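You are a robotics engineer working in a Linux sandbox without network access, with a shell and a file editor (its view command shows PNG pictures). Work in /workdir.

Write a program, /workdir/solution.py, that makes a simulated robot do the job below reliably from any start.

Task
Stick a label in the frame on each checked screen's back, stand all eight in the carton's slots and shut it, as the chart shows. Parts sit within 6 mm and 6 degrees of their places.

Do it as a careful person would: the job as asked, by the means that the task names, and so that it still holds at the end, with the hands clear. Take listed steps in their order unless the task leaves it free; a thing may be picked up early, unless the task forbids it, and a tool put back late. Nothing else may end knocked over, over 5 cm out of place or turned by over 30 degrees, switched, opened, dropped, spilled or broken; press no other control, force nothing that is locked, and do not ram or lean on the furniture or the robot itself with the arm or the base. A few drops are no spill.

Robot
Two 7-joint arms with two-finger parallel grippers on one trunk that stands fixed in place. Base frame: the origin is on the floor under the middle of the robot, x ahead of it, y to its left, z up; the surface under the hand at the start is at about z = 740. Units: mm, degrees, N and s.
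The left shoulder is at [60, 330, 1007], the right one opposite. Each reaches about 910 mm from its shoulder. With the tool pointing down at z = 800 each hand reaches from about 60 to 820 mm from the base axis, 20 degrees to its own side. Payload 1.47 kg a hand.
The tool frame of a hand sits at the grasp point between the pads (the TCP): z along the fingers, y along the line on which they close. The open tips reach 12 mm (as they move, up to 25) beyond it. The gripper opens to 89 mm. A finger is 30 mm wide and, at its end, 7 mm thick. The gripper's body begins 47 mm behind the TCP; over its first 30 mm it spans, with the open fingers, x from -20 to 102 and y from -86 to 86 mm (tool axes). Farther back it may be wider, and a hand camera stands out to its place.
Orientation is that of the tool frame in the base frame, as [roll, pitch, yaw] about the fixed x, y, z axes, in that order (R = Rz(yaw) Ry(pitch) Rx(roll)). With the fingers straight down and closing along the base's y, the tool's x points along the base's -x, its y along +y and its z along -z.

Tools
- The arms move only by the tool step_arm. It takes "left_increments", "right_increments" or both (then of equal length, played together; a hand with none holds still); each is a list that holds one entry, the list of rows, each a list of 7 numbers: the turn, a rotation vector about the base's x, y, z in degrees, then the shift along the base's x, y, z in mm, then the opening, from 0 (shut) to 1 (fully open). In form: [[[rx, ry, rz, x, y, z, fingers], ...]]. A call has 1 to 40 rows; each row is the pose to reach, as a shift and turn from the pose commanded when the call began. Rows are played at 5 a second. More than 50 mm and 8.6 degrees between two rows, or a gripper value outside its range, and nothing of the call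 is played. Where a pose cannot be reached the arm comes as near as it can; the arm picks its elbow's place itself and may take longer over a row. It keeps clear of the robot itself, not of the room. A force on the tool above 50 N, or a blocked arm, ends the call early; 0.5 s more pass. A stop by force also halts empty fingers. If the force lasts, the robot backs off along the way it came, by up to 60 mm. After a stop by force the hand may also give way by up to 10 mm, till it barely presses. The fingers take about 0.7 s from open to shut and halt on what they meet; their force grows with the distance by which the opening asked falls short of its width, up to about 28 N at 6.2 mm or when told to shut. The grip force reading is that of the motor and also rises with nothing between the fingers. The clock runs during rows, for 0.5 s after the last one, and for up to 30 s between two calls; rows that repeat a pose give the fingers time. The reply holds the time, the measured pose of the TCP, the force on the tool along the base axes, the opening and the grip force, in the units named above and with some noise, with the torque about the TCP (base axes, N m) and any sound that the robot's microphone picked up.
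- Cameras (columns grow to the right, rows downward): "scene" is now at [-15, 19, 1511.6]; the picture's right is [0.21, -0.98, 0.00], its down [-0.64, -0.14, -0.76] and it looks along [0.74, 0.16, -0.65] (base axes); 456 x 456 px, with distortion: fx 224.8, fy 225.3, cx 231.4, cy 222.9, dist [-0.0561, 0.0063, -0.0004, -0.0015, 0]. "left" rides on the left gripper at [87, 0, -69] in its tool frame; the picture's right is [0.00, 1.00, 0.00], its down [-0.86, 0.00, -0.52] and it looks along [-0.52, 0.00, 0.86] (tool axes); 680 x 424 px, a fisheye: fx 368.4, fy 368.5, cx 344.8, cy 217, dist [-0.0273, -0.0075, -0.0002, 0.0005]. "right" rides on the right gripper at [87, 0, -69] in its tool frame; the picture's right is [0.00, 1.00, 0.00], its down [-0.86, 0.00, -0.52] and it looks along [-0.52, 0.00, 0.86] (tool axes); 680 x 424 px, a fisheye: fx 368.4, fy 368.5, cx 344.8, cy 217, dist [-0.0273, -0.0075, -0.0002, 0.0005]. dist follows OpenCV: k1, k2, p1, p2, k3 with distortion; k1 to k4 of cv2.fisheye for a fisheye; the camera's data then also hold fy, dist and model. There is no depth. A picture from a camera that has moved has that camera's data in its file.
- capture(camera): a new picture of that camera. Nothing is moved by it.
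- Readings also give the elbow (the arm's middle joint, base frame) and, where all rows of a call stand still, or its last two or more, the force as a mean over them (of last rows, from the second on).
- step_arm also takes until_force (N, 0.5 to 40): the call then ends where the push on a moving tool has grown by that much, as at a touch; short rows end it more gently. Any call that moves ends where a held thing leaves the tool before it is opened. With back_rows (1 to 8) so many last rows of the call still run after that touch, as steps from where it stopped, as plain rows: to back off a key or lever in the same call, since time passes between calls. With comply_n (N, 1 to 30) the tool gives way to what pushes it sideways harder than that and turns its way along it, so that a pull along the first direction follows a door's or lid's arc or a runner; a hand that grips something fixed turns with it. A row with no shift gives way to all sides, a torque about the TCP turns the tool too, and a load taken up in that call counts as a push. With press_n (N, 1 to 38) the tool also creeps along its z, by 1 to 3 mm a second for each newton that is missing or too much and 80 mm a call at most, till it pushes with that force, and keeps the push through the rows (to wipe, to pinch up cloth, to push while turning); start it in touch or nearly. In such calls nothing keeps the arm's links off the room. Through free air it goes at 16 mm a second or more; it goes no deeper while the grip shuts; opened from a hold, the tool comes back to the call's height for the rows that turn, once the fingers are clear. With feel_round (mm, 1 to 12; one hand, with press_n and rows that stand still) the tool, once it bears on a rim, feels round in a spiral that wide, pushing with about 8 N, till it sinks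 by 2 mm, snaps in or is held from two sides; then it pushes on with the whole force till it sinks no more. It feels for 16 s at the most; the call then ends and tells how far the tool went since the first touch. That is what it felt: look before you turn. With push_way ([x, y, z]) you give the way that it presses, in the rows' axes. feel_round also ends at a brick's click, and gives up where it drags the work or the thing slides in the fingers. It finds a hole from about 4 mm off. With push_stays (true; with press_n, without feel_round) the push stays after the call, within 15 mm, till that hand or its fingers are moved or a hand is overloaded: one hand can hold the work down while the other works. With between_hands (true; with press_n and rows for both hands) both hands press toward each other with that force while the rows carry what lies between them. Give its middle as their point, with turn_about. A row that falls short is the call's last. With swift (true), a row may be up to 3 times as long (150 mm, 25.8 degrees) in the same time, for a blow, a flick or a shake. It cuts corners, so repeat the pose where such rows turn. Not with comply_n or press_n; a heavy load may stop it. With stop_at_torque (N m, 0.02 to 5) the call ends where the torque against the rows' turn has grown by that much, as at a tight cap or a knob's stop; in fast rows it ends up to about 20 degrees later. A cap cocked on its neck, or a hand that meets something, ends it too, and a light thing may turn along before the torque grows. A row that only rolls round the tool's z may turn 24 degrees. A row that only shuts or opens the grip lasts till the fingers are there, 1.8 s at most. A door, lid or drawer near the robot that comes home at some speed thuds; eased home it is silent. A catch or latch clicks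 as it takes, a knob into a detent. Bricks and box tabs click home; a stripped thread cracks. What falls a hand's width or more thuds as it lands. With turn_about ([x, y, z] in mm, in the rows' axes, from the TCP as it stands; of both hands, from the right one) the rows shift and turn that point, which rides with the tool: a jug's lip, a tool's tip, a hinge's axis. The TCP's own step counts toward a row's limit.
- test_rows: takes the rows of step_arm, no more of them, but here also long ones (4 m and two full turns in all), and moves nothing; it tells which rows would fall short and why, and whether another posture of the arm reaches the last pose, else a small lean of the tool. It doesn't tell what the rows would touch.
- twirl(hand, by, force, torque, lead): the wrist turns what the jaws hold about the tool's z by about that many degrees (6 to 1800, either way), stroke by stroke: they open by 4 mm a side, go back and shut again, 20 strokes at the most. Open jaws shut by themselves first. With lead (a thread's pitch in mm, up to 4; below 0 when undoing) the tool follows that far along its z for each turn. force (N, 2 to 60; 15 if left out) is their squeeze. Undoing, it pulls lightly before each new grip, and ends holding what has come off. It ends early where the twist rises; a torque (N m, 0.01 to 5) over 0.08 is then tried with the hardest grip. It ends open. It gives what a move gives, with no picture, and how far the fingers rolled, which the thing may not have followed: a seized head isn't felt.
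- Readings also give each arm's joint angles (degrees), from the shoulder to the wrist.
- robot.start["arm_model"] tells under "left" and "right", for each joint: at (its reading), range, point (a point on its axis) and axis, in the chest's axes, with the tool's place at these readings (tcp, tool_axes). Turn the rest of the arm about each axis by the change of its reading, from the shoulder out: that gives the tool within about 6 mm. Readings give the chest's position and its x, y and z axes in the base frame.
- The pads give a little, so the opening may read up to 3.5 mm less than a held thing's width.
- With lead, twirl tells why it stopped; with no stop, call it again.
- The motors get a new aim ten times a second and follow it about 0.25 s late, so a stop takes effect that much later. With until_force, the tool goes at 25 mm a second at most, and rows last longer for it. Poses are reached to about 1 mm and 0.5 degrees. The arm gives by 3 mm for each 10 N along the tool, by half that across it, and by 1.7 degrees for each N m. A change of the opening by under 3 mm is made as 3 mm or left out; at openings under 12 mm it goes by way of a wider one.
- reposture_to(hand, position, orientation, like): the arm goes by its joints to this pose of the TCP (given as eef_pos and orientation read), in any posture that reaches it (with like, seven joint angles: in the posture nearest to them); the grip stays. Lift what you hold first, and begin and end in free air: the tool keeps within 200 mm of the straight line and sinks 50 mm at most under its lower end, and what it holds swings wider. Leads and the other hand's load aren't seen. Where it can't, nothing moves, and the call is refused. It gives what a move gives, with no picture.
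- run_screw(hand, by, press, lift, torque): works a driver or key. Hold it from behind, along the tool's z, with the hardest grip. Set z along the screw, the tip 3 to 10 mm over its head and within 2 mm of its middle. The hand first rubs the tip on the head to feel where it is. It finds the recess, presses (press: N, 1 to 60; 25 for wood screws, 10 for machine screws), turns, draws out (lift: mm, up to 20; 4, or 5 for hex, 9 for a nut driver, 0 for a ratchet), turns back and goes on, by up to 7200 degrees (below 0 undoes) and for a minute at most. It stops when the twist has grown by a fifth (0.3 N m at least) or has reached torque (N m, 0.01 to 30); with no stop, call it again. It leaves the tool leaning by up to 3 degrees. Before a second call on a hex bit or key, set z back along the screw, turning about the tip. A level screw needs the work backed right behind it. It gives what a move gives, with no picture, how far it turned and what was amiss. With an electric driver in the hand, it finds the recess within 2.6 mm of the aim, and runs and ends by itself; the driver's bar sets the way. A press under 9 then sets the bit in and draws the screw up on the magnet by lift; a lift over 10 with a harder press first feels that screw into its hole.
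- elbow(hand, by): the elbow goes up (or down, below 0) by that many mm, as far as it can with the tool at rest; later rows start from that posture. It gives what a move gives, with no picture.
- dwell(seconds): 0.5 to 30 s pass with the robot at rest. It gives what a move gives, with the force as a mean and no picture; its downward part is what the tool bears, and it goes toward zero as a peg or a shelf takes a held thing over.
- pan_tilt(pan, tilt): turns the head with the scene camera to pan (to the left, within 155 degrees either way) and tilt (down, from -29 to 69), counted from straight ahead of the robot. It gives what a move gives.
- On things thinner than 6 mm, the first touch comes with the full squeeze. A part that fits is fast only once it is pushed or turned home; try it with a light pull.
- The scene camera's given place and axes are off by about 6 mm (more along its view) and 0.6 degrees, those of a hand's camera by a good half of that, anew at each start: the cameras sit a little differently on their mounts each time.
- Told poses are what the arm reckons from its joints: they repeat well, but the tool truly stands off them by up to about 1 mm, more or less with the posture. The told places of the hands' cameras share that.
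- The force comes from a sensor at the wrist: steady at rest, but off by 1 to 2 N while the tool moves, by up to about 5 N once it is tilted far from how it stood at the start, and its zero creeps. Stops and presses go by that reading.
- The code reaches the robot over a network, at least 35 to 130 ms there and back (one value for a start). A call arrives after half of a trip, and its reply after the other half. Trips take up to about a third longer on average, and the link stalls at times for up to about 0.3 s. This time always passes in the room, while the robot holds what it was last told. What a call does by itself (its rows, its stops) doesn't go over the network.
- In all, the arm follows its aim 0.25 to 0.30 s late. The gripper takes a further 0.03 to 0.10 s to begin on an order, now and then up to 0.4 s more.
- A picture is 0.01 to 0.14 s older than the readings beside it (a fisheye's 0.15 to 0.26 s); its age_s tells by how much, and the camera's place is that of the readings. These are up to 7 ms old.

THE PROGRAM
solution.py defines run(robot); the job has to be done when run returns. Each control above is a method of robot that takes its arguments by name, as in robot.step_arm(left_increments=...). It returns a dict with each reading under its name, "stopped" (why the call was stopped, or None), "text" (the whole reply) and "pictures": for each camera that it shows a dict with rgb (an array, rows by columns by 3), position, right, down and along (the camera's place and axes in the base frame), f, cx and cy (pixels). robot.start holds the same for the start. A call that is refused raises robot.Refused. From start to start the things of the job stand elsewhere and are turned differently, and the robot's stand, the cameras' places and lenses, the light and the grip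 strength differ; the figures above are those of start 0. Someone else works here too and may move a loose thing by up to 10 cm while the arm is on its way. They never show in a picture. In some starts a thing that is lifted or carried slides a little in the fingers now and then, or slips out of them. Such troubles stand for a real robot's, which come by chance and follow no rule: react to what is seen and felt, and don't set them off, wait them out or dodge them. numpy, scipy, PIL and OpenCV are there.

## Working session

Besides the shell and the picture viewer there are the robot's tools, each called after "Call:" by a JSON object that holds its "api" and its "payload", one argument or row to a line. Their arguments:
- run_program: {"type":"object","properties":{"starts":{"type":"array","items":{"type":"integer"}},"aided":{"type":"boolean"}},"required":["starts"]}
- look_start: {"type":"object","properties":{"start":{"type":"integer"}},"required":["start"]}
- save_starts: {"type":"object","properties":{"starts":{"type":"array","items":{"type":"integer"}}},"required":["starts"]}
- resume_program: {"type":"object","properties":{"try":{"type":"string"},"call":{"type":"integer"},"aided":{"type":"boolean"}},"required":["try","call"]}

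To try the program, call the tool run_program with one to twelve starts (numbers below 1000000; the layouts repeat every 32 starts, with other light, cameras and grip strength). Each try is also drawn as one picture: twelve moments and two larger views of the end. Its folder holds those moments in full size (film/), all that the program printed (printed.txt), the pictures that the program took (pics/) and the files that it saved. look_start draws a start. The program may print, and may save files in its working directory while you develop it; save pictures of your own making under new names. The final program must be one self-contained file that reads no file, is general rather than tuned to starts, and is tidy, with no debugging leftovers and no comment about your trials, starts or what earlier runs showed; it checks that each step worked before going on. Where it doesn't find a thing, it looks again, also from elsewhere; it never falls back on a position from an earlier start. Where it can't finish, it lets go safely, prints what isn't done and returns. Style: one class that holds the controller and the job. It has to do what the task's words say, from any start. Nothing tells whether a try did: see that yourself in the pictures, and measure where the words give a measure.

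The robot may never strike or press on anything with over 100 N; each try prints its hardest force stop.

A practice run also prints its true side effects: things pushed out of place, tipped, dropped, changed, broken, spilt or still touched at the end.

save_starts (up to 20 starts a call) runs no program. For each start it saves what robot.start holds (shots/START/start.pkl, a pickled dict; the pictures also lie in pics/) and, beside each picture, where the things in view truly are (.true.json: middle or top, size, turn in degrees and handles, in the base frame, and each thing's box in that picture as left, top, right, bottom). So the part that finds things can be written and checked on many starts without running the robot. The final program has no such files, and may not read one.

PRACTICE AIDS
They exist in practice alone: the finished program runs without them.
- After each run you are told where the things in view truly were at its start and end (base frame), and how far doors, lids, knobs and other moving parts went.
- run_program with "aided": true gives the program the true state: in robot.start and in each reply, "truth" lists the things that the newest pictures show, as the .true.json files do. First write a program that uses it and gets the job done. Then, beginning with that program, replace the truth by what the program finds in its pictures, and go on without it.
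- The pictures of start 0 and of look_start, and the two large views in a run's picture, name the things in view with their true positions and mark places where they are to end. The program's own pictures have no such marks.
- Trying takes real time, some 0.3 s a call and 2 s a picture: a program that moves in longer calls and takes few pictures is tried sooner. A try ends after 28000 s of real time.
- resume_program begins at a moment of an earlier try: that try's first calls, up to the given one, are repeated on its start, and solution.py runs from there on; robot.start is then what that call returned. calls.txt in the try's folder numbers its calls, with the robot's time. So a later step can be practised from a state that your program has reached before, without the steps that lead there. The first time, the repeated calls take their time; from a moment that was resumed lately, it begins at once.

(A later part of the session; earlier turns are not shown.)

```bash
cd /workdir/dev; ls -la; cat mk2.sh; sed -n 1,360p job.py
```

```text
total 648
drwxr-xr-x 2 agent agent  4096 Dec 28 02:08 .
drwxr-xr-x 7 agent agent  4096 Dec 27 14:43 ..
-rw-r--r-- 1 agent agent   940 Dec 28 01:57 b1.py
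-rw-r--r-- 1 agent agent  4670 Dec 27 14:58 base.py
-rw-r--r-- 1 agent agent  1179 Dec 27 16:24 bun.py
-rw-r--r-- 1 agent agent  2802 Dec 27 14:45 cam.py
-rw-r--r-- 1 agent agent   997 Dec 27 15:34 clo.py
-rw-r--r-- 1 agent agent  1040 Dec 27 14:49 crop.py
-rw-r--r-- 1 agent agent  6480 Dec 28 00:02 dbg.py
-rw-r--r-- 1 agent agent  6506 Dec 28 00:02 dbg_v6.py
-rw-r--r-- 1 agent agent  6480 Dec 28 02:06 dbg_v8.py
-rw-r--r-- 1 agent agent   931 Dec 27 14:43 e1.py
-rw-r--r-- 1 agent agent  3037 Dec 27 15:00 e10.py
-rw-r--r-- 1 agent agent   836 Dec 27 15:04 e11.py
-rw-r--r-- 1 agent agent  1275 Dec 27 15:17 e12.py
-rw-r--r-- 1 agent agent  2274 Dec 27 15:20 e13.py
-rw-r--r-- 1 agent agent  1521 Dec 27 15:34 e14.py
-rw-r--r-- 1 agent agent   999 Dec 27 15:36 e15.py
-rw-r--r-- 1 agent agent   699 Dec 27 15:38 e16.py
-rw-r--r-- 1 agent agent  2740 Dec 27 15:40 e17.py
-rw-r--r-- 1 agent agent  1374 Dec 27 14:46 e2.py
-rw-r--r-- 1 agent agent   428 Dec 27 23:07 e20.py
-rw-r--r-- 1 agent agent   206 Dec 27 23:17 e21.py
-rw-r--r-- 1 agent agent   764 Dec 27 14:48 e3.py
-rw-r--r-- 1 agent agent  1257 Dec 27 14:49 e4.py
-rw-r--r-- 1 agent agent   817 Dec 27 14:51 e5.py
-rw-r--r-- 1 agent agent   907 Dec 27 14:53 e6.py
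-rw-r--r-- 1 agent agent  1166 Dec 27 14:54 e7.py
-rw-r--r-- 1 agent agent  1242 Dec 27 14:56 e8.py
-rw-r--r-- 1 agent agent  1302 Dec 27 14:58 e9.py
-rw-r--r-- 1 agent agent   790 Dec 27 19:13 hts.py
-rw-r--r-- 1 agent agent 36833 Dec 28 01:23 job.py
-rw-r--r-- 1 agent agent 20003 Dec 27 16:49 job_v1.py
-rw-r--r-- 1 agent agent 36120 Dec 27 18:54 job_v2.py
-rw-r--r-- 1 agent agent 36290 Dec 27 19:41 job_v3.py
-rw-r--r-- 1 agent agent 36049 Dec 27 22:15 job_v4.py
-rw-r--r-- 1 agent agent 37466 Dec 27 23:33 job_v5.py
-rw-r--r-- 1 agent agent 37999 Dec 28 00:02 job_v6.py
-rw-r--r-- 1 agent agent 36731 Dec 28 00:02 job_v7.py
-rw-r--r-- 1 agent agent 36833 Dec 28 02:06 job_v8.py
-rw-r--r-- 1 agent agent  1253 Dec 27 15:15 k1.py
-rw-r--r-- 1 agent agent   633 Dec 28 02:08 k10.py
-rw-r--r-- 1 agent agent   518 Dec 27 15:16 k2.py
-rw-r--r-- 1 agent agent   622 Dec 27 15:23 k3.py
-rw-r--r-- 1 agent agent   574 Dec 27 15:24 k4.py
-rw-r--r-- 1 agent agent  1530 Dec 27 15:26 k5.py
-rw-r--r-- 1 agent agent  1040 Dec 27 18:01 k6.py
-rw-r--r-- 1 agent agent  1056 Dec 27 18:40 k7.py
-rw-r--r-- 1 agent agent   171 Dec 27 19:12 k8.py
-rw-r--r-- 1 agent agent  1762 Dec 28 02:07 k9.py
-rw-r--r-- 1 agent agent  2488 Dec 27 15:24 kin.py
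-rw-r--r-- 1 agent agent  1669 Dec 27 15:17 kinb.py
-rwxr-xr-x 1 agent agent    65 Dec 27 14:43 mk.sh
-rwxr-xr-x 1 agent agent   135 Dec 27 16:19 mk2.sh
-rw-r--r-- 1 agent agent  3737 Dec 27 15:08 p1.py
-rw-r--r-- 1 agent agent  5154 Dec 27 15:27 p2.py
-rw-r--r-- 1 agent agent   733 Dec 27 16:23 show.py
-rw-r--r-- 1 agent agent   702 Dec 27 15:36 v1.py
-rw-r--r-- 1 agent agent   974 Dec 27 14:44 view.py
-rw-r--r-- 1 agent agent  9586 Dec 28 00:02 vis.py
-rw-r--r-- 1 agent agent  7954 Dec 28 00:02 vis_v6.py
-rw-r--r-- 1 agent agent  9586 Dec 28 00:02 vis_v7.py
-rw-r--r-- 1 agent agent  9586 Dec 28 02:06 vis_v8.py
-rw-r--r-- 1 agent agent  3795 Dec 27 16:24 vt.py
-rw-r--r-- 1 agent agent   670 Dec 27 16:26 x1.py
-rw-r--r-- 1 agent agent  1262 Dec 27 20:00 x10.py
-rw-r--r-- 1 agent agent   883 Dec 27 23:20 x11.py
-rw-r--r-- 1 agent agent  1336 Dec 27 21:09 x12.py
-rw-r--r-- 1 agent agent  1141 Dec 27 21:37 x13.py
-rw-r--r-- 1 agent agent  1158 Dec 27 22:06 x14.py
-rw-r--r-- 1 agent agent   762 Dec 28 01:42 x15.py
-rw-r--r-- 1 agent agent   734 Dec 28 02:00 x16.py
-rw-r--r-- 1 agent agent  1810 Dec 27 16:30 x2.py
-rw-r--r-- 1 agent agent  1001 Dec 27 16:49 x3.py
-rw-r--r-- 1 agent agent  2337 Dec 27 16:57 x4.py
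-rw-r--r-- 1 agent agent  1533 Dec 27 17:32 x5.py
-rw-r--r-- 1 agent agent  2025 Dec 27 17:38 x6.py
-rw-r--r-- 1 agent agent  1944 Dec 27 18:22 x7.py
-rw-r--r-- 1 agent agent   530 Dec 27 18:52 x8.py
-rw-r--r-- 1 agent agent  2863 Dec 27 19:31 x9.py
#!/bin/bash
cd /workdir/dev; cat vis.py job.py "$@" > ../solution.py; python3 -c "import ast;ast.parse(open('../solution.py').read())"


def finger_model(width):
    """Outline of the wide open fingers as the hand's own camera sees them (tool frame)."""
    parts = []
    for s in (1, -1):
        inner, outer = s * width / 2, s * (width / 2 + 7.5)
        parts += [edge((15, inner + 2.2 * s, 12), (15, outer - 0.8 * s, 12), Z, 0.4),
                  edge((15, outer, 11), (15, outer, 2), s * Y, 0.8),
                  edge((12, inner, 12), (-12, inner, 12), -s * Y),
                  edge((-15, inner, 9), (-15, inner, -18), -s * Y, 2.5)]
    return np.concatenate(parts)


def carton_model():
    """Tops of the teeth between the slots, and the inner edges of the rim."""
    teeth = [moved(rectangle(15 * k, 60 * s, 2, 10, step=3, trim=0.8), pose((0, 0, -39)))
             for k in range(-3, 4) for s in (1, -1)]
    sides = [edge((-60, 85.4 * s, -2), (60, 85.4 * s, -2), s * Y, 3) for s in (1, -1)]
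    return np.concatenate(teeth + sides + [edge((-69, -75, -2), (-69, 80, -2), -X)])


# The robot.
HANDS = ('left', 'right')
WIDE = 88.8                             # full opening
TIP = 22.8                              # shut fingertips beyond the TCP
TOUCH = 1.2                             # least force that tells of a contact
LEFT_SHOULDER = vec(60, 330, 1007)
DOWN = axes_of(-Z, -X)
DOWN_ACROSS = axes_of(-Z, -Y)           # fingers closing along x, camera on the right
POSTURE_RACK = (10, 10, -10, 120, 0, 60, -95)
POSTURE_DISPENSER = (95, -65, -70, 150, -110, 60, 0)
POSTURE_LABELLING = (130, -45, -70, 140, -90, 65, 10)
LABELLING_AT = pose((430, -68, 930))    # where a screen is held, back up, between the hands
OVERLOOK = LABELLING_AT @ pose((-10, 8, 105), pitched(45))

# The bench. Where to search for each fixture, from the middle of the blue mat.
BENCH_HEIGHT = 740
RACK_NEAR, DISPENSER_NEAR, CARTON_NEAR = (98, 280, 43), (75, -290, 75.5), (144, 0, 84)
COUNT = 8
RACK_PITCH, LABEL_PITCH, SLOT_PITCH = 30, 32, 15
SEAT = -43                              # middle of a seated screen, from the carton's hinges
HOVER = 90                              # height above its seat from which a screen is lowered
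FRONT_WALL, FLAP_HINGE, LID_HINGE = -67.5, 87, vec(68, 0, 1)

# A screen's frame lies in the middle of its back: x away from the notch, y to its top edge.
STANDING = pose((-1.5, 0, 0), axes_of(-X, -Y))
FRAME = pose((0, 8.2, 0))
GRIP_ALONG, GRIP_DEPTH = 40, 13
HALF_WAY = LABELLING_AT @ pose((20, 220, 25), turn(Z, 45) @ STANDING[:3, :3])
# A label's frame lies in its middle: x along its length, z out of its print.
LABEL_DEPTH = 6.8
LABEL_CREEP = vec(1, 1, 0)              # a label moves on as it is laid flat
LABEL_IN_HAND = pose((0, 0, TIP - LABEL_DEPTH + 20), axes_of(Y, Z))

RED, GREEN, BLUE, ALL = (1, 0, 0), (0, 1, 0), (0, 0, 1), (1, 1, 1)
MAT = rectangle(0, 0, 49, 159, step=12, trim=20)
LABEL = rectangle(0, 0, 20, 11)
LABEL_ROW = np.concatenate([moved(LABEL[::2], pose((0, LABEL_PITCH * (k - 3.5), 0))) for k in range(COUNT)])
PRINT = np.stack(np.meshgrid(np.arange(-6, 19.1, 0.5), np.arange(-10, 10.1), [0]), -1)[:, :, 0]
ALIKE = 0.75                            # least correlation of two views of the same print
PLATE = rectangle(0, 0, 77.5, 34, step=3)
SCREEN = np.concatenate([PLATE, rectangle(19, -16, 47, 6, -1, 4), rectangle(0, 8.2, 21.5, 12.7),
                         rectangle(0, 8.2, 22.7, 13.9, -1)])
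PLATE_TOP = np.concatenate([edge((-74, 34, 0), (74, 34, 0), -Y, 4), edge((77.5, 32, 0), (77.5, 5, 0), -X),
                            edge((-77.5, 32, 0), (-77.5, 8, 0), X)])
SCREEN_TOP = np.concatenate([PLATE_TOP, edge((-74, 37.5, -3), (74, 37.5, -3), Y, 4)])
RACK_ROW = np.concatenate([moved(SCREEN_TOP[SCREEN_TOP[:, 0, 1] > 18][::2],
                                 pose((RACK_PITCH * (k - 3.5), 0, 0)) @ STANDING) for k in range(COUNT)])
CARTON = carton_model()


class Packer:
    """Labels the screens, stands them in the carton and shuts it."""

    def __init__(self, robot):
        self.robot = robot
        self.state = robot.start
        self.aim = {hand: self.tool(hand) for hand in HANDS}
        self.opening = {hand: WIDE for hand in HANDS}
        self.mount = {hand: np.eye(4) for hand in HANDS}    # corrections of the cameras' places
        self.mat = self.rack = self.dispenser = self.carton = None
        self.held = None                                    # the held screen in the left tool's frame
        self.as_gripped = None                              # the same, at the moment it was taken
        self.screen_home = None                             # where that screen stood in the rack
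        self.label_home = None                              # where the held label lay on the dispenser
        self.label_print = None
        self.creeps = [LABEL_CREEP]                         # how far labels came to lie from the aim
        self.grip_errors = [vec(0, 0, 0)]                   # how far they sat from the usual grip
        self.sight_errors = [0]                             # how far off the right camera saw screens, along y
        self.crooked = []
        self.labelled = self.packed = 0
        self.folded = self.shut = False

    # ------------------------------------------------------------------ readings and motion

    def tool(self, hand):
        axes = Rotation.from_euler('xyz', self.state[hand + '_orientation'], degrees=True).as_matrix()
        return pose(self.state[hand + '_eef_pos'], axes)

    def width(self, hand):
        return self.state[hand + '_width']

    def force(self, hand):
        return vec(*self.state.get(hand + '_mean force', self.state[hand + '_wrist_force']))

    def lost(self):
        """What has gone from a hand that should hold it, or None."""
        if self.held is not None and self.width('left') < 1.5:
            self.held = None
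            return 'the screen slipped out of the fingers'
        if self.label_home is not None and self.width('right') < 0.15:
            self.label_home = None
            return 'the label slipped out of the fingers'
        return None

    def look(self, camera):
        """A new picture, with the corrected pose of its camera."""
        cam = dict(self.robot.capture(camera=camera)['pictures'][camera])
        cam['pose'] = pose(cam['position'], np.column_stack([cam['right'], cam['down'], cam['along']]))
        if camera in HANDS:
            tool = self.tool(camera)
            cam['pose'] = tool @ self.mount[camera] @ inv(tool) @ cam['pose']
        return cam

    def rows(self, hand, way, mm, deg):
        """(pose, opening) rows along a way of poses, openings and (pose, opening) pairs."""
        rows, here, opening = [], self.aim[hand], self.opening[hand]
        for stop in way:
            goal, opening = stop if isinstance(stop, tuple) else (stop, opening) if np.ndim(stop) else (here, stop)
            shift, swing = goal[:3, 3] - here[:3, 3], turn_between(here[:3, :3], goal[:3, :3])
            n = max(1, int(np.ceil(max(np.linalg.norm(shift) / mm, np.linalg.norm(swing) / deg))))
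            rows += [(pose(here[:3, 3] + shift * k / n, turn(swing, k / n) @ here[:3, :3]), opening)
                     for k in range(1, n + 1)]
            here = goal
        return rows

    def play(self, plan, options):
        """One call of step_arm, with each hand's rows. Returns why it was stopped, or None."""
        calls = {}
        for hand, rows in plan.items():
            origin = self.aim[hand]
            calls[hand + '_increments'] = [[
                [*turn_between(origin[:3, :3], m[:3, :3]).tolist(), *(m - origin)[:3, 3].tolist(), gap / WIDE]
                for m, gap in rows]]
        self.state = self.robot.step_arm(**calls, **options)
        stopped = self.state['stopped']
        for hand, rows in plan.items():
            self.aim[hand], self.opening[hand] = rows[-1]
            shift, swing = distance(self.aim[hand], self.tool(hand))
            if shift > 8 or swing > 4:
                stopped = stopped or f'the {hand} arm fell short'
        if stopped:
            self.aim.update({hand: self.tool(hand) for hand in plan})
        return stopped

    def tighten(self):
        """Shut the fingers again on a load that has begun to slip. Returns what is lost, or None."""
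        loads = zip(HANDS, (self.held, self.label_home))
        plan = {hand: [(self.aim[hand], 0)] * 3 for hand, load in loads if load is not None}
        if plan:
            self.play(plan, {})
        return self.lost()

    def move(self, left=(), right=(), mm=40, deg=8, rest=0, exact=False, **options):
        """Send the hands along their ways. Returns why they were stopped, or None.

        With exact, the way starts from the measured pose, which takes out the arm's standing error.
        """
        ways = {hand: way for hand, way in zip(HANDS, (left, right)) if len(way)}
        if exact:
            self.aim.update({hand: self.tool(hand) for hand in ways})
        plan = {hand: self.rows(hand, way, mm, deg) for hand, way in ways.items()}
        length = max(map(len, plan.values())) + rest
        plan = {hand: rows + rows[-1:] * (length - len(rows)) for hand, rows in plan.items()}
        for _ in range(8):
            stopped = self.play({hand: rows[:40] for hand, rows in plan.items()}, options)
            slipping = 'left the tool' in str(stopped)
            lost = self.lost() or (slipping and self.tighten())
            if lost or (stopped and not slipping):
                return lost or stopped
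            if slipping:
                # The fingers still hold their load: go on from where the hands stand.
                done = int(np.argmin(sum(vec(*(sum(distance(m, self.aim[hand])) for m, _ in rows[:40]))
                                         for hand, rows in plan.items())))
                plan = {hand: self.rows(hand, rows[done:done + 1], mm, deg) + rows[done + 1:]
                        for hand, rows in plan.items()}
                length = max(map(len, plan.values()))
                plan = {hand: rows + rows[-1:] * (length - len(rows)) for hand, rows in plan.items()}
            elif length <= 40:
                return None
            else:
                plan, length = {hand: rows[40:] for hand, rows in plan.items()}, length - 40
        return stopped

    def go(self, **ways):
        """A move through free air, which has to arrive."""
        stopped = self.move(**ways)
        if stopped:
            raise RuntimeError(stopped)

    def raise_hand(self, hand, by, mm=15):
        self.go(**{hand: [pose(by * Z) @ self.aim[hand]]}, mm=mm)

    def reposture(self, hand, goal, like):
        """Take a hand to a pose by its joints, in the posture nearest to like."""
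        angles = Rotation.from_matrix(goal[:3, :3]).as_euler('xyz', degrees=True)
        for _ in range(8):
            try:
                self.state = self.robot.reposture_to(hand=hand, position=goal[:3, 3].tolist(),
                                                     orientation=angles.tolist(), like=list(like))
            except self.robot.Refused:
                stopped = f'the {hand} arm finds no way'
                self.go(**{hand: [pose((goal - self.aim[hand])[:3, 3] / 2 + 30 * Z) @ self.aim[hand]]})
                continue
            self.aim[hand] = self.tool(hand)
            stopped = self.lost() or self.state['stopped']
            if not stopped and distance(goal, self.aim[hand])[0] < 8:
                return
            if 'left the tool' not in str(stopped):
                break
            lost = self.tighten()
            if lost:
                raise RuntimeError(lost)
        raise RuntimeError(stopped or f'the {hand} arm fell short')

    def push(self, hand, way, force, most, step=1.5, further=0):
        """From rest in free air, push on along way till that force. Returns the force reached.

        It goes most mm at the most, and so many further once it bears on something.
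        """
        free, start = self.force(hand) @ way, self.aim[hand]
        depth, load, limit = 0, 0, most
        while depth < limit and load < 0.85 * force:
            depth = min(limit, depth + np.clip((force - load) / 3, 0.5, step))
            self.go(**{hand: [pose(depth * way) @ start]}, mm=2, rest=3)
            load = free - self.force(hand) @ way
            limit = most + further * (load > TOUCH)
        return load

    # ------------------------------------------------------------------ finding the fixtures

    @staticmethod
    def mat_in(cam, near, span, step, yaws):
        """The pose of the blue mat in a picture, or None."""
        red, blue = channel(cam, RED), channel(cam, BLUE)
        image = 255 * blue / (red + blue + 10)
        mat, share = fit(cam, image, MAT, search(cam, image, MAT, near, span, step, yaws), (10, 10, 0, 0, 0, 4))
        return mat if share > 0.55 else None

    def find_mat(self):
        """Find the blue mat on the bench, which tells where to look for all else."""
        for camera, head in (('scene', None), ('left', None), ('right', None),
                             ('scene', (0, 50)), ('scene', (35, 45)), ('scene', (-35, 45))):
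            if head:
                self.robot.pan_tilt(pan=head[0], tilt=head[1])
            self.mat = self.mat_in(self.look(camera), pose((450, 0, BENCH_HEIGHT)), (240, 400, 0), 8, range(-30, 31, 5))
            if self.mat is not None:
                return
        raise RuntimeError('the blue mat is not to be seen')

    def survey(self, hand, near, model, colours):
        """Set a hand's camera right by its own fingers, then find a row of things with it."""
        inward = -np.sign(near[1])
        for view, span in (((-110, 60 * inward, 240), 12), ((-130, 100 * inward, 270), 12), ((-80, 0, 240), 60)):
            self.go(**{hand: [(self.mat @ pose(near) @ pose(view, DOWN), WIDE)]}, rest=2)
            self.mount[hand] = np.eye(4)
            cam, tool, fingers = self.look(hand), self.tool(hand), finger_model(self.width(hand))
            image = channel(cam)
            seen, share = fit(cam, image, fingers, search(cam, image, fingers, tool, (10, 8, 12)),
                                (4, 4, 4, 0.4, 0.4, 0.4))
            if share < 0.8:
                continue
            self.mount[hand] = inv(seen) @ tool
            cam['pose'] = tool @ inv(seen) @ cam['pose']
            mat = self.mat_in(cam, self.mat, (30, 30, 0), 2, (-2, 0, 2))
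            if mat is not None:
                self.mat = mat
            image = channel(cam, colours)
            row = search(cam, image, model, self.mat @ pose(near), (span, span, 0), 1.5, range(-4, 5, 2))
            row, share = fit(cam, image, model, row, (5, 5, 0, 0, 0, 2))
            if share > 0.5:
                return row
        raise RuntimeError(f'the {hand} hand does not find its stock')

    def find_carton(self, filled):
        """Measure the carton afresh with the left camera; so many slots, from the back, hold screens."""
        height = 140 if self.held is None else 140 + 120 * abs(self.held[2, 0])
        model = CARTON[(CARTON[:, 0, 2] > -10) | (CARTON[:, 0, 0] < SLOT_PITCH * (4.5 - filled))]
        for view, span in (((-80, 10, height), 6), ((-60, 30, height + 20), 30), ((-90, 40, height + 70), 110)):
            self.go(left=[self.carton @ pose(view, DOWN_ACROSS)], rest=2)
            cam = self.look('left')
            image = channel(cam)
            carton = search(cam, image, model, self.carton, (span, span, 0), 1 + span // 40, (-2, 0, 2))
            carton, share = fit(cam, image, model, carton, (5, 5, 0, 0, 0, 2), 3)
            if share > 0.5:
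                self.carton = carton
                return cam
        raise RuntimeError('the carton is not to be seen')

    # ------------------------------------------------------------------ taking and putting back

    @staticmethod
    def scoop(label, x, z):
        """The right tool, x ahead of and z above the free end of a label on the dispenser."""
        return label @ pose((x - 20, 0, z), pitched(45))

    def label_grip(self, label):
        """The right tool that takes a label levered up about its far end."""
        reach = 40 + TIP - LABEL_DEPTH
        return self.scoop(label, 40 - reach * cos(45), reach * sin(45))

    def grip_error(self):
        """How far labels have sat from the usual grip, which the next scoop allows for."""
        return np.clip(np.median(self.grip_errors, 0), -3, 3)

    def pick_label(self, k):
        """Take a label by the end that overhangs the dispenser, scooping from below."""
        near = self.dispenser @ pose((0, LABEL_PITCH * (k - 3.5), 0))
        self.reposture('right', self.scoop(near, 0, 130), POSTURE_DISPENSER)
        for height in (60, 60, 80, 105):
            self.go(right=[(self.scoop(near, -13, height), 24)], rest=2, exact=True)
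            cam = self.look('right')
            image = channel(cam, BLUE)
            label = search(cam, image, LABEL, near, (12, 12, 0), 1, range(-12, 13, 4))
            label, share = fit(cam, image, LABEL, label, (5, 5, 0, 0, 0, 5))
            if share < 0.7:
                continue
            self.label_print = pattern(cam, apply(label, PRINT))
            aim = label @ pose(self.grip_error())
            self.go(right=[self.scoop(aim, -13, 50), self.scoop(aim, -13, 18.3)], mm=10, rest=1)
            self.go(right=[self.scoop(aim, -2.5, 18.3), self.label_grip(aim)], mm=4, rest=1, exact=True)
            self.go(right=[0], rest=1)
            self.label_home = aim
            stopped = self.lost() or self.move(right=[self.scoop(aim, 0, 130)], mm=15)
            if not stopped:
                return
            if self.label_home is not None:
                raise RuntimeError(stopped)
        raise RuntimeError('a label could not be taken')

    def return_label(self):
        """Lay the held label on the dispenser again, far enough in to stay there."""
        self.reposture('right', self.scoop(self.label_home, 0, 130), POSTURE_DISPENSER)
        self.lay_label(self.label_home @ pose(14 * X), np.eye(4))
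        self.raise_hand('right', 100)

    def slot(self, k):
        """A screen's pose in the k-th slot from the back."""
        return self.carton @ pose((SLOT_PITCH * (3.5 - k), 0, SEAT)) @ STANDING

    @staticmethod
    def screen_grip(slot):
        """The left tool in a screen's frame, leaning as far as the arm needs to reach the slot."""
        for lean in range(0, 50, 5):
            axes = axes_of(-Y, X) @ turn(Y, lean)
            grip = pose(vec(GRIP_ALONG, 37.5 - GRIP_DEPTH, -1.5) - TIP * axes[:, 2], axes)
            tool = pose((0, 0, HOVER)) @ slot @ grip
            arm = tool[:3, 3] - LEFT_SHOULDER
            along = arm @ tool[:3, 2]
```

```bash
cd /workdir/dev; sed -n 360,730p job.py
```

```text
            along = arm @ tool[:3, 2]
            if np.hypot(along - 247, np.linalg.norm(arm - along * tool[:3, 2]) - 76) < 630:
                break
        return grip

    def pick_screen(self, k):
        """Take the k-th screen from the front out of the rack, by its top edge."""
        place = self.rack @ pose((RACK_PITCH * (k - 3.5), 0, 0))
        grip = self.screen_grip(self.slot(k))
        self.reposture('left', self.rack @ pose((-40, 0, 217), DOWN_ACROSS), POSTURE_RACK)
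        for view in ((-65, -10, 100), (-65, -10, 100), (-45, 0, 115), (-85, 0, 115), (-65, -10, 100)):
            self.go(left=[(place @ pose(view, DOWN_ACROSS), 16)], rest=2, exact=True)
            cam = self.look('left')
            image = channel(cam)
            screen = search(cam, image, SCREEN_TOP, place @ STANDING, (10, 0, 10))
            screen, share = fit(cam, image, SCREEN_TOP, screen, (5, 0, 5, 1, 2, 0.3), 3)
            if share < 0.5:
                continue
            hold = screen @ grip
            self.go(left=[pose((0, 0, 45)) @ hold, pose((0, 0, 25)) @ hold], mm=25, rest=1)
            if self.move(left=[hold], mm=5, exact=True, until_force=5):
                self.go(left=[pose((0, 0, 60)) @ hold], mm=15)
                continue
            self.go(left=[0], rest=1)
            self.held = self.as_gripped = inv(grip) @ flat(grip @ inv(self.tool('left')) @ screen)
            self.screen_home = self.tool('left') @ self.held
            stopped = self.lost() or self.move(left=[pose((0, 0, 100)) @ hold], mm=15)
            if not stopped:
                return
            if self.held is not None:
                raise RuntimeError(stopped)
            self.go(left=[pose((0, 0, 100)) @ hold], mm=15)
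        raise RuntimeError('a screen could not be taken')

    def lower_screen(self, seat, short):
        """Lower the held screen to short mm above a seat and let go. False if it meets something on the way."""
        tool = seat @ inv(self.held)
        self.go(left=[pose((0, 0, HOVER)) @ tool], rest=1)
        self.go(left=[pose((0, 0, HOVER - 2)) @ tool], exact=True)
        self.move(left=[pose((0, 0, short)) @ tool], mm=5, until_force=3.5)
        if self.held is not None and self.tool('left')[2, 3] - tool[2, 3] > short + 12:
            self.go(left=[pose((0, 0, HOVER + 10)) @ tool], mm=15)
            return False
        self.held = None
        self.go(left=[9], rest=2)
        self.raise_hand('left', 45)
        return True

    def return_screen(self):
        """Stand the held screen in the rack again."""
        self.go(left=[pose((0, 0, HOVER + 30)) @ self.screen_home @ inv(self.held)])
        for aside in (0, 1, -1, 2, -2):
            if self.lower_screen(self.screen_home @ pose((0, 0, aside)), 1):
                self.raise_hand('left', 60)
                return
        raise RuntimeError('the screen does not go back into the rack')

    # ------------------------------------------------------------------ labelling

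    def present(self, via):
        """Bring the screen, back up, under the right hand."""
        self.reposture('right', OVERLOOK, POSTURE_LABELLING)
        self.go(left=[m @ inv(self.held) for m in (*via, pose((0, 50, 0)) @ LABELLING_AT, LABELLING_AT)])

    def park_right(self):
        self.go(right=[pose((LABELLING_AT[0, 3], min(-200, self.carton[1, 3] - 280), 1020), pitched(45))])

    def inspect_screen(self):
        """Measure the held screen with the right camera. Returns the picture and the screen's pose in it.

        Screens that have not slid show how far off that camera is here, which is allowed for.
        """
        for shift, span, yaw in (((0, 0, 0), 14, 16), ((-15, -10, 10), 24, 30), ((10, -20, 30), 24, 44)):
            self.go(right=[pose(shift) @ OVERLOOK], rest=2)
            cam = self.look('right')
            image = channel(cam, BLUE)
            screen = self.tool('left') @ self.held
            seen = search(cam, image, SCREEN, screen, (span, span, 0), 1, range(-yaw, yaw + 1, 2))
            seen, share = fit(cam, image, SCREEN, seen, (5, 5, 1.5, 1, 1, 3), 3)
            if share > 0.5:
                error = inv(self.tool('left') @ self.as_gripped) @ seen
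                if abs(error[1, 3]) < 5 and abs(yaw_of(error)) < 1.5:
                    self.sight_errors.append(error[1, 3])
                self.held = self.held @ flat(inv(screen) @ pose(-np.median(self.sight_errors) * Y) @ seen)
                return cam, seen
        raise RuntimeError('the held screen is not to be seen')

    def slide(self):
        """How far the screen has slid and turned at the fingertips since it was taken."""
        tips = pose((0, 0, TIP))
        return distance(inv(self.held) @ tips, inv(self.as_gripped) @ tips)

    def secure_screen(self, k):
        """Measure the presented screen; one that has slid goes back to the rack and is taken anew."""
        for _ in range(4):
            self.inspect_screen()
            shift, swing = self.slide()
            if shift < 4.5 and swing < 8:
                return self.tool('left') @ self.held
            self.park_right()
            self.go(left=[m @ inv(self.held) for m in (pose((0, 50, 0)) @ LABELLING_AT, HALF_WAY)])
            self.return_screen()
            self.pick_screen(k)
            self.present([HALF_WAY])
        raise RuntimeError('the screen keeps sliding in the fingers')

    def inspect_label(self):
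        """Measure the held label with the left camera. Returns its offset from the usual grip.

        The left hand does the turning, since a label works loose in a hand that tilts.
        """
        presented = self.aim['left']
        for view, span, yaw in (((-15, 85, 38), 7, 18), ((-15, 95, 43), 22, 54), ((-5, 85, 33), 22, 54)):
            self.go(left=[self.aim['right'] @ inv(pose(view, axes_of(-Y, -Z)))], rest=2)
            usual = self.tool('right') @ LABEL_IN_HAND
            seen, score = match(self.look('left'), PRINT, self.label_print, usual, span, yaw)
            if score > ALIKE:
                self.go(left=[presented])
                return inv(usual) @ seen
        raise RuntimeError('the held label is not to be seen')

    def lay_label(self, place, offset):
        """Set the label's far end down, open, swing the near end down after it and press it on.

        The glue keeps the near end on the lower finger. It comes off when the fingers open
        further while the upper one bears on the label.
        """
        depth = LABEL_DEPTH - offset[0, 3]
        askew = LABEL_IN_HAND @ pose((offset[0, 3], 0, 0)) @ inv(offset) @ inv(LABEL_IN_HAND)

        def at(pitch, gap, slope, z=0):
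            axes = pitched(pitch)
            near_end = vec(20 - 40 * cos(slope), 0, 40 * sin(slope) + z)
            return place @ pose(near_end + (depth - TIP - 0.4) * axes[:, 2] + gap / 2 * axes[:, 1], axes) @ askew, gap

        self.go(right=[at(45, 0, 45, z=12)], mm=20, rest=1)
        self.go(right=[at(45, 0, 45, z=0.3)], mm=4, rest=1, exact=True)
        self.label_home = None
        self.go(right=[24], rest=1)
        slope = np.degrees(np.arctan2(depth, 24)) + 5
        self.go(right=[at(45, 24, max(slope, 31)), at(60, 24, slope + 3), at(75, 24, slope)], mm=3, deg=5)
        for force in (3.2, 3.2, 4, 4, 5):
            self.go(right=[at(90, 24, slope)], mm=3, deg=5, rest=3)
            load = self.push('right', place[:3, :3] @ vec(-0.25, 0, -1), force, 40 * sin(slope) - depth - 2.3,
                             further=3)
            self.go(right=[32], rest=1)
            self.raise_hand('right', 3, mm=1)
            if load < TOUCH:
                break
        self.go(right=[place @ pose((-20, 0, TIP + 5), pitched(90))], mm=5, rest=3)
        if self.push('right', -Z, 4.5, 14) < 3:
            raise RuntimeError('the label could not be pressed on')
        self.raise_hand('right', 8, mm=0.8)

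    def label_on_screen(self):
        """Where the label lies, in the axes of the presented screen's frame, or None."""
        for _ in range(2):
            cam, screen = self.inspect_screen()
            label, score = match(cam, PRINT, self.label_print, screen @ FRAME, 16, 18)
            if score > ALIKE:
                return inv(screen @ FRAME) @ label
        return None

    def stick_label(self, k):
        """Stick the held label into the frame on the presented screen, and see where it lies."""
        creep, home = np.median(self.creeps, 0), self.label_home
        offset = self.inspect_label()
        self.grip_errors.append(self.grip_error() + offset[:3, 3])
        for _ in range(3):
            self.lay_label(self.secure_screen(k) @ FRAME @ pose(-creep), offset)
            label = self.label_on_screen()
            if label is not None:
                break
            # It may have stayed on the finger, where it can be gripped again.
            self.label_home = home
            if self.move(right=[0], rest=1):
                raise RuntimeError('the label is neither in its frame nor between the fingers')
            offset = self.inspect_label()
        else:
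            raise RuntimeError('the label does not come off the finger')
        shift, swing = distance(np.eye(4), label)
        if shift > 6 or swing > 6:
            self.crooked.append(k + 1)
        else:
            self.creeps.append(creep + label[:3, 3])

    # ------------------------------------------------------------------ packing

    def stow_screen(self, k):
        """Stand the presented screen in the k-th slot from the back."""
        carry = pose(((LABELLING_AT[0, 3] + self.carton[0, 3]) / 2 - 30, self.carton[1, 3] / 2 + 50, 1010), DOWN_ACROSS)
        for attempt, aside in enumerate((0, 0, 2.5, -2.5, 0)):
            if attempt:
                self.go(left=[carry])
                self.present([])
            if attempt or self.slide()[0] > 4.5:
                self.secure_screen(k)
            shift, swing = distance(self.held, self.as_gripped)
            if shift < 3 and swing < 1.5:
                self.held = pose((self.as_gripped - self.held)[:3, 3] / 2) @ self.held
            self.park_right()
            self.go(left=[carry])
            self.find_carton(k)
            seat = self.slot(k) @ pose((aside, 0, 0))
            tips = apply(inv(self.carton) @ seat @ inv(self.held), [(15, 0, TIP), (-15, 0, TIP)])
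            if self.lower_screen(seat, max(3, (-2 if k == 0 else -12) - tips[:, 2].min())):
                break
        else:
            raise RuntimeError('the screen does not go into its slot')
        if not self.is_seated(k):
            raise RuntimeError('the screen is not seated in its slot')

    def is_seated(self, k):
        """Whether the top of a screen shows where it stands when it is home in the k-th slot."""
        play = grid(np.arange(-5, 5.1, 0.5), [0], np.arange(-4, 4.1, 0.5)).reshape(-1, 3)
        cam = self.find_carton(k + 1)
        for view in (None, (-115, 10, 130), (-95, 40, 150)):
            if view:
                self.go(left=[self.carton @ pose(view, DOWN_ACROSS)], rest=2)
                cam = self.look('left')
            if scan(cam, channel(cam), PLATE_TOP, self.slot(k), play, 3).max() > 0.8:
                return True
        return False

    # ------------------------------------------------------------------ shutting the carton

    def fingertip(self, at, axes):
        """The tool pose that puts the shut fingertips at a point of the carton's frame."""
        return self.carton @ pose(vec(*at) - TIP * axes[:, 2], axes)

    def flap_is_in(self, hand, side):
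        """Whether plain card, seen from above, hides the grey ends of the screens."""
        cam = self.look(hand)
        ends, middle = (np.nanmedian(tint(cam, apply(self.carton, grid(range(-30, 31, 3), ys, [12])), RED, BLUE))
                        for ys in (side * np.arange(70, 81), side * np.arange(20, 41, 2)))
        return ends - middle > 0.08

    def fold_flaps(self):
        """Sweep both dust flaps in and flat, so that they stay leaning over the screens."""
        def way(side, points):
            axes = axes_of((0.35, -0.4 * side, -0.85), -X)
            return [(self.fingertip((-40, side * (FLAP_HINGE + y), z), axes), 0) for y, z in points]

        def both(points, **options):
            self.go(left=way(1, points), right=way(-1, points), **options)

        sweep = [(30, 14), (15, 22)] + [(6.3 - 33 * cos(a), 4 + 33 * sin(a)) for a in (90, 75, 60, 45, 30, 15, 5)]
        views = {hand: [self.carton @ pose((-50, 115 * side, 130), DOWN)] for hand, side in zip(HANDS, (1, -1))}
        self.go(left=[(self.mat @ pose((40, 170, 260), DOWN), 0)], right=[(self.mat @ pose((40, -170, 260), DOWN), 0)])
        for low in (12, 4, 4):
            both([(55, 120)])
            both([(55, low)], mm=25)
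            both(sweep, mm=8, rest=2, exact=True)
            both([(0, 70), (40, 110)], mm=25)
            self.go(**views, rest=2)
            if self.flap_is_in('left', 1) and self.flap_is_in('right', -1):
                return
        raise RuntimeError('a dust flap does not stay folded in')

    def lid_hook(self, angle, y=62):
        """The left tool behind the lid, reaching in from the side, when the lid stands at that angle."""
        high = np.clip((angle - 30) / 130, 0, 1)
        azimuth, pitch, radius = 20 * high - 90, 50 - 35 * high, 90 - 15 * high
        axes = axes_of((cos(azimuth) * cos(pitch), sin(azimuth) * cos(pitch), -sin(pitch)), Z)
        return self.fingertip(LID_HINGE + vec(-radius * cos(angle), y, radius * sin(angle)), axes)

    def lid_hold(self, angle):
        """The left tool on top of the nearly shut lid, holding it at that angle."""
        height = 12.6 + 100 * sin(angle) / cos(angle)
        return self.fingertip(LID_HINGE + vec(-100, 62, height), axes_of((0, -cos(50), -sin(50)), Z))

    def tuck_pusher(self, x, z):
        """The right tool with the upper corner of its fingertips x behind the carton's front wall."""
        return self.fingertip(vec(FRONT_WALL + x, -45, z) - 6.3 * pitched(45)[:, 1], pitched(45))

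    def lid_is_shut(self):
        """Whether, seen from the front, the printed lid meets the printed wall with no tuck or gap between."""
        self.go(right=[self.tuck_pusher(-45, 45)], rest=2)
        cam = self.look('right')
        front = grid([FRONT_WALL - 1.5], range(0, 61, 2), np.arange(-24, 14, 0.5))
        redness = np.nanmedian(tint(cam, apply(self.carton, front), RED, GREEN), (0, 1))
        return np.sum(redness < 0.55 * redness.max()) * 0.5 < 8.5

    def shut_lid(self):
        """Bring the lid down with the left hand, while the right pushes its tuck behind the front wall."""
        self.go(right=[self.carton @ pose((-200, -120, 150), pitched(90)), self.tuck_pusher(-110, 90)])
        behind = self.lid_hook(160, 130)
        self.go(left=[self.carton @ pose((0, 220, 140), turn(Z, 90) @ DOWN), pose((0, 0, 70)) @ behind, behind])
        self.go(left=[self.lid_hook(160)], mm=20)
        self.go(left=[self.lid_hook(angle) for angle in range(155, 25, -5)] + [self.lid_hold(20)], mm=15)
        for angle in (10, 11.5, 9, 10):
            self.go(left=[self.lid_hold(angle + 2)], right=[self.tuck_pusher(-35, 40), self.tuck_pusher(-25, 9)],
                    mm=20, rest=1)
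            self.go(left=[self.lid_hold(angle)], right=[self.tuck_pusher(-4, 9)], mm=5, rest=3, exact=True)
            self.push('right', self.carton[:3, 0], 3.2, 14, 1)
            self.go(left=[self.lid_hold(6)], mm=1, rest=1)
            self.go(right=[self.tuck_pusher(-20, 12)], mm=5)
            self.go(left=[self.lid_hold(2)], mm=2, rest=3)
            self.push('left', -Z, 9, 14)
            self.go(left=[self.lid_hold(25)], mm=10, rest=3)
            if self.lid_is_shut():
                return
        raise RuntimeError('the lid does not stay shut')

    # ------------------------------------------------------------------ the whole job

    def do_job(self):
        self.find_mat()
        self.rack = self.survey('left', RACK_NEAR, RACK_ROW, ALL)
        self.carton = self.mat @ pose(CARTON_NEAR)
        self.dispenser = self.survey('right', DISPENSER_NEAR, LABEL_ROW, BLUE)
        self.go(left=[16], right=[24])
        for k in range(COUNT):
            self.pick_label(k)
            self.pick_screen(k)
            self.present([HALF_WAY])
            self.stick_label(k)
            self.labelled += 1
            self.stow_screen(k)
            self.packed += 1
        self.fold_flaps()
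        self.folded = True
        self.shut_lid()
        self.shut = True

    def lift_hands(self):
        """Take both hands up and away from each other, clear of the work."""
        for hand, side in (('right', -1), ('left', 1)):
            here = self.tool(hand)
            self.move(**{hand: [pose((-30, 40 * side, np.clip(1000 - here[2, 3], 0, 120))) @ here]}, mm=25, exact=True)

    def let_go(self):
        """Put back what the hands still hold."""
        for load, put_back in ((self.label_home, self.return_label), (self.held, self.return_screen)):
            if load is not None:
                try:
                    put_back()
                except (RuntimeError, self.robot.Refused) as trouble:
                    print(f'Could not put back what a hand holds: {trouble}.')

    def report(self):
        undone = [f'{COUNT - self.labelled} screens have no label'] * (self.labelled < COUNT)
        undone += [f'the label on screen {k} is off its frame' for k in self.crooked]
        undone += [f'{COUNT - self.packed} screens are not in their slots'] * (self.packed < COUNT)
        undone += ['the dust flaps are not folded in'] * (not self.folded)
        undone += ['the lid is not shut'] * (not self.shut)
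        print(f"Not done: {'; '.join(undone)}." if undone else 'All eight screens are labelled and packed, '
                                                               'and the carton is shut.')

    def work(self):
        try:
            self.do_job()
        except (RuntimeError, self.robot.Refused) as trouble:
            print(f'Stopped: {trouble}.')
        self.lift_hands()
        self.let_go()
        self.report()


def run(robot):
    Packer(robot).work()
```

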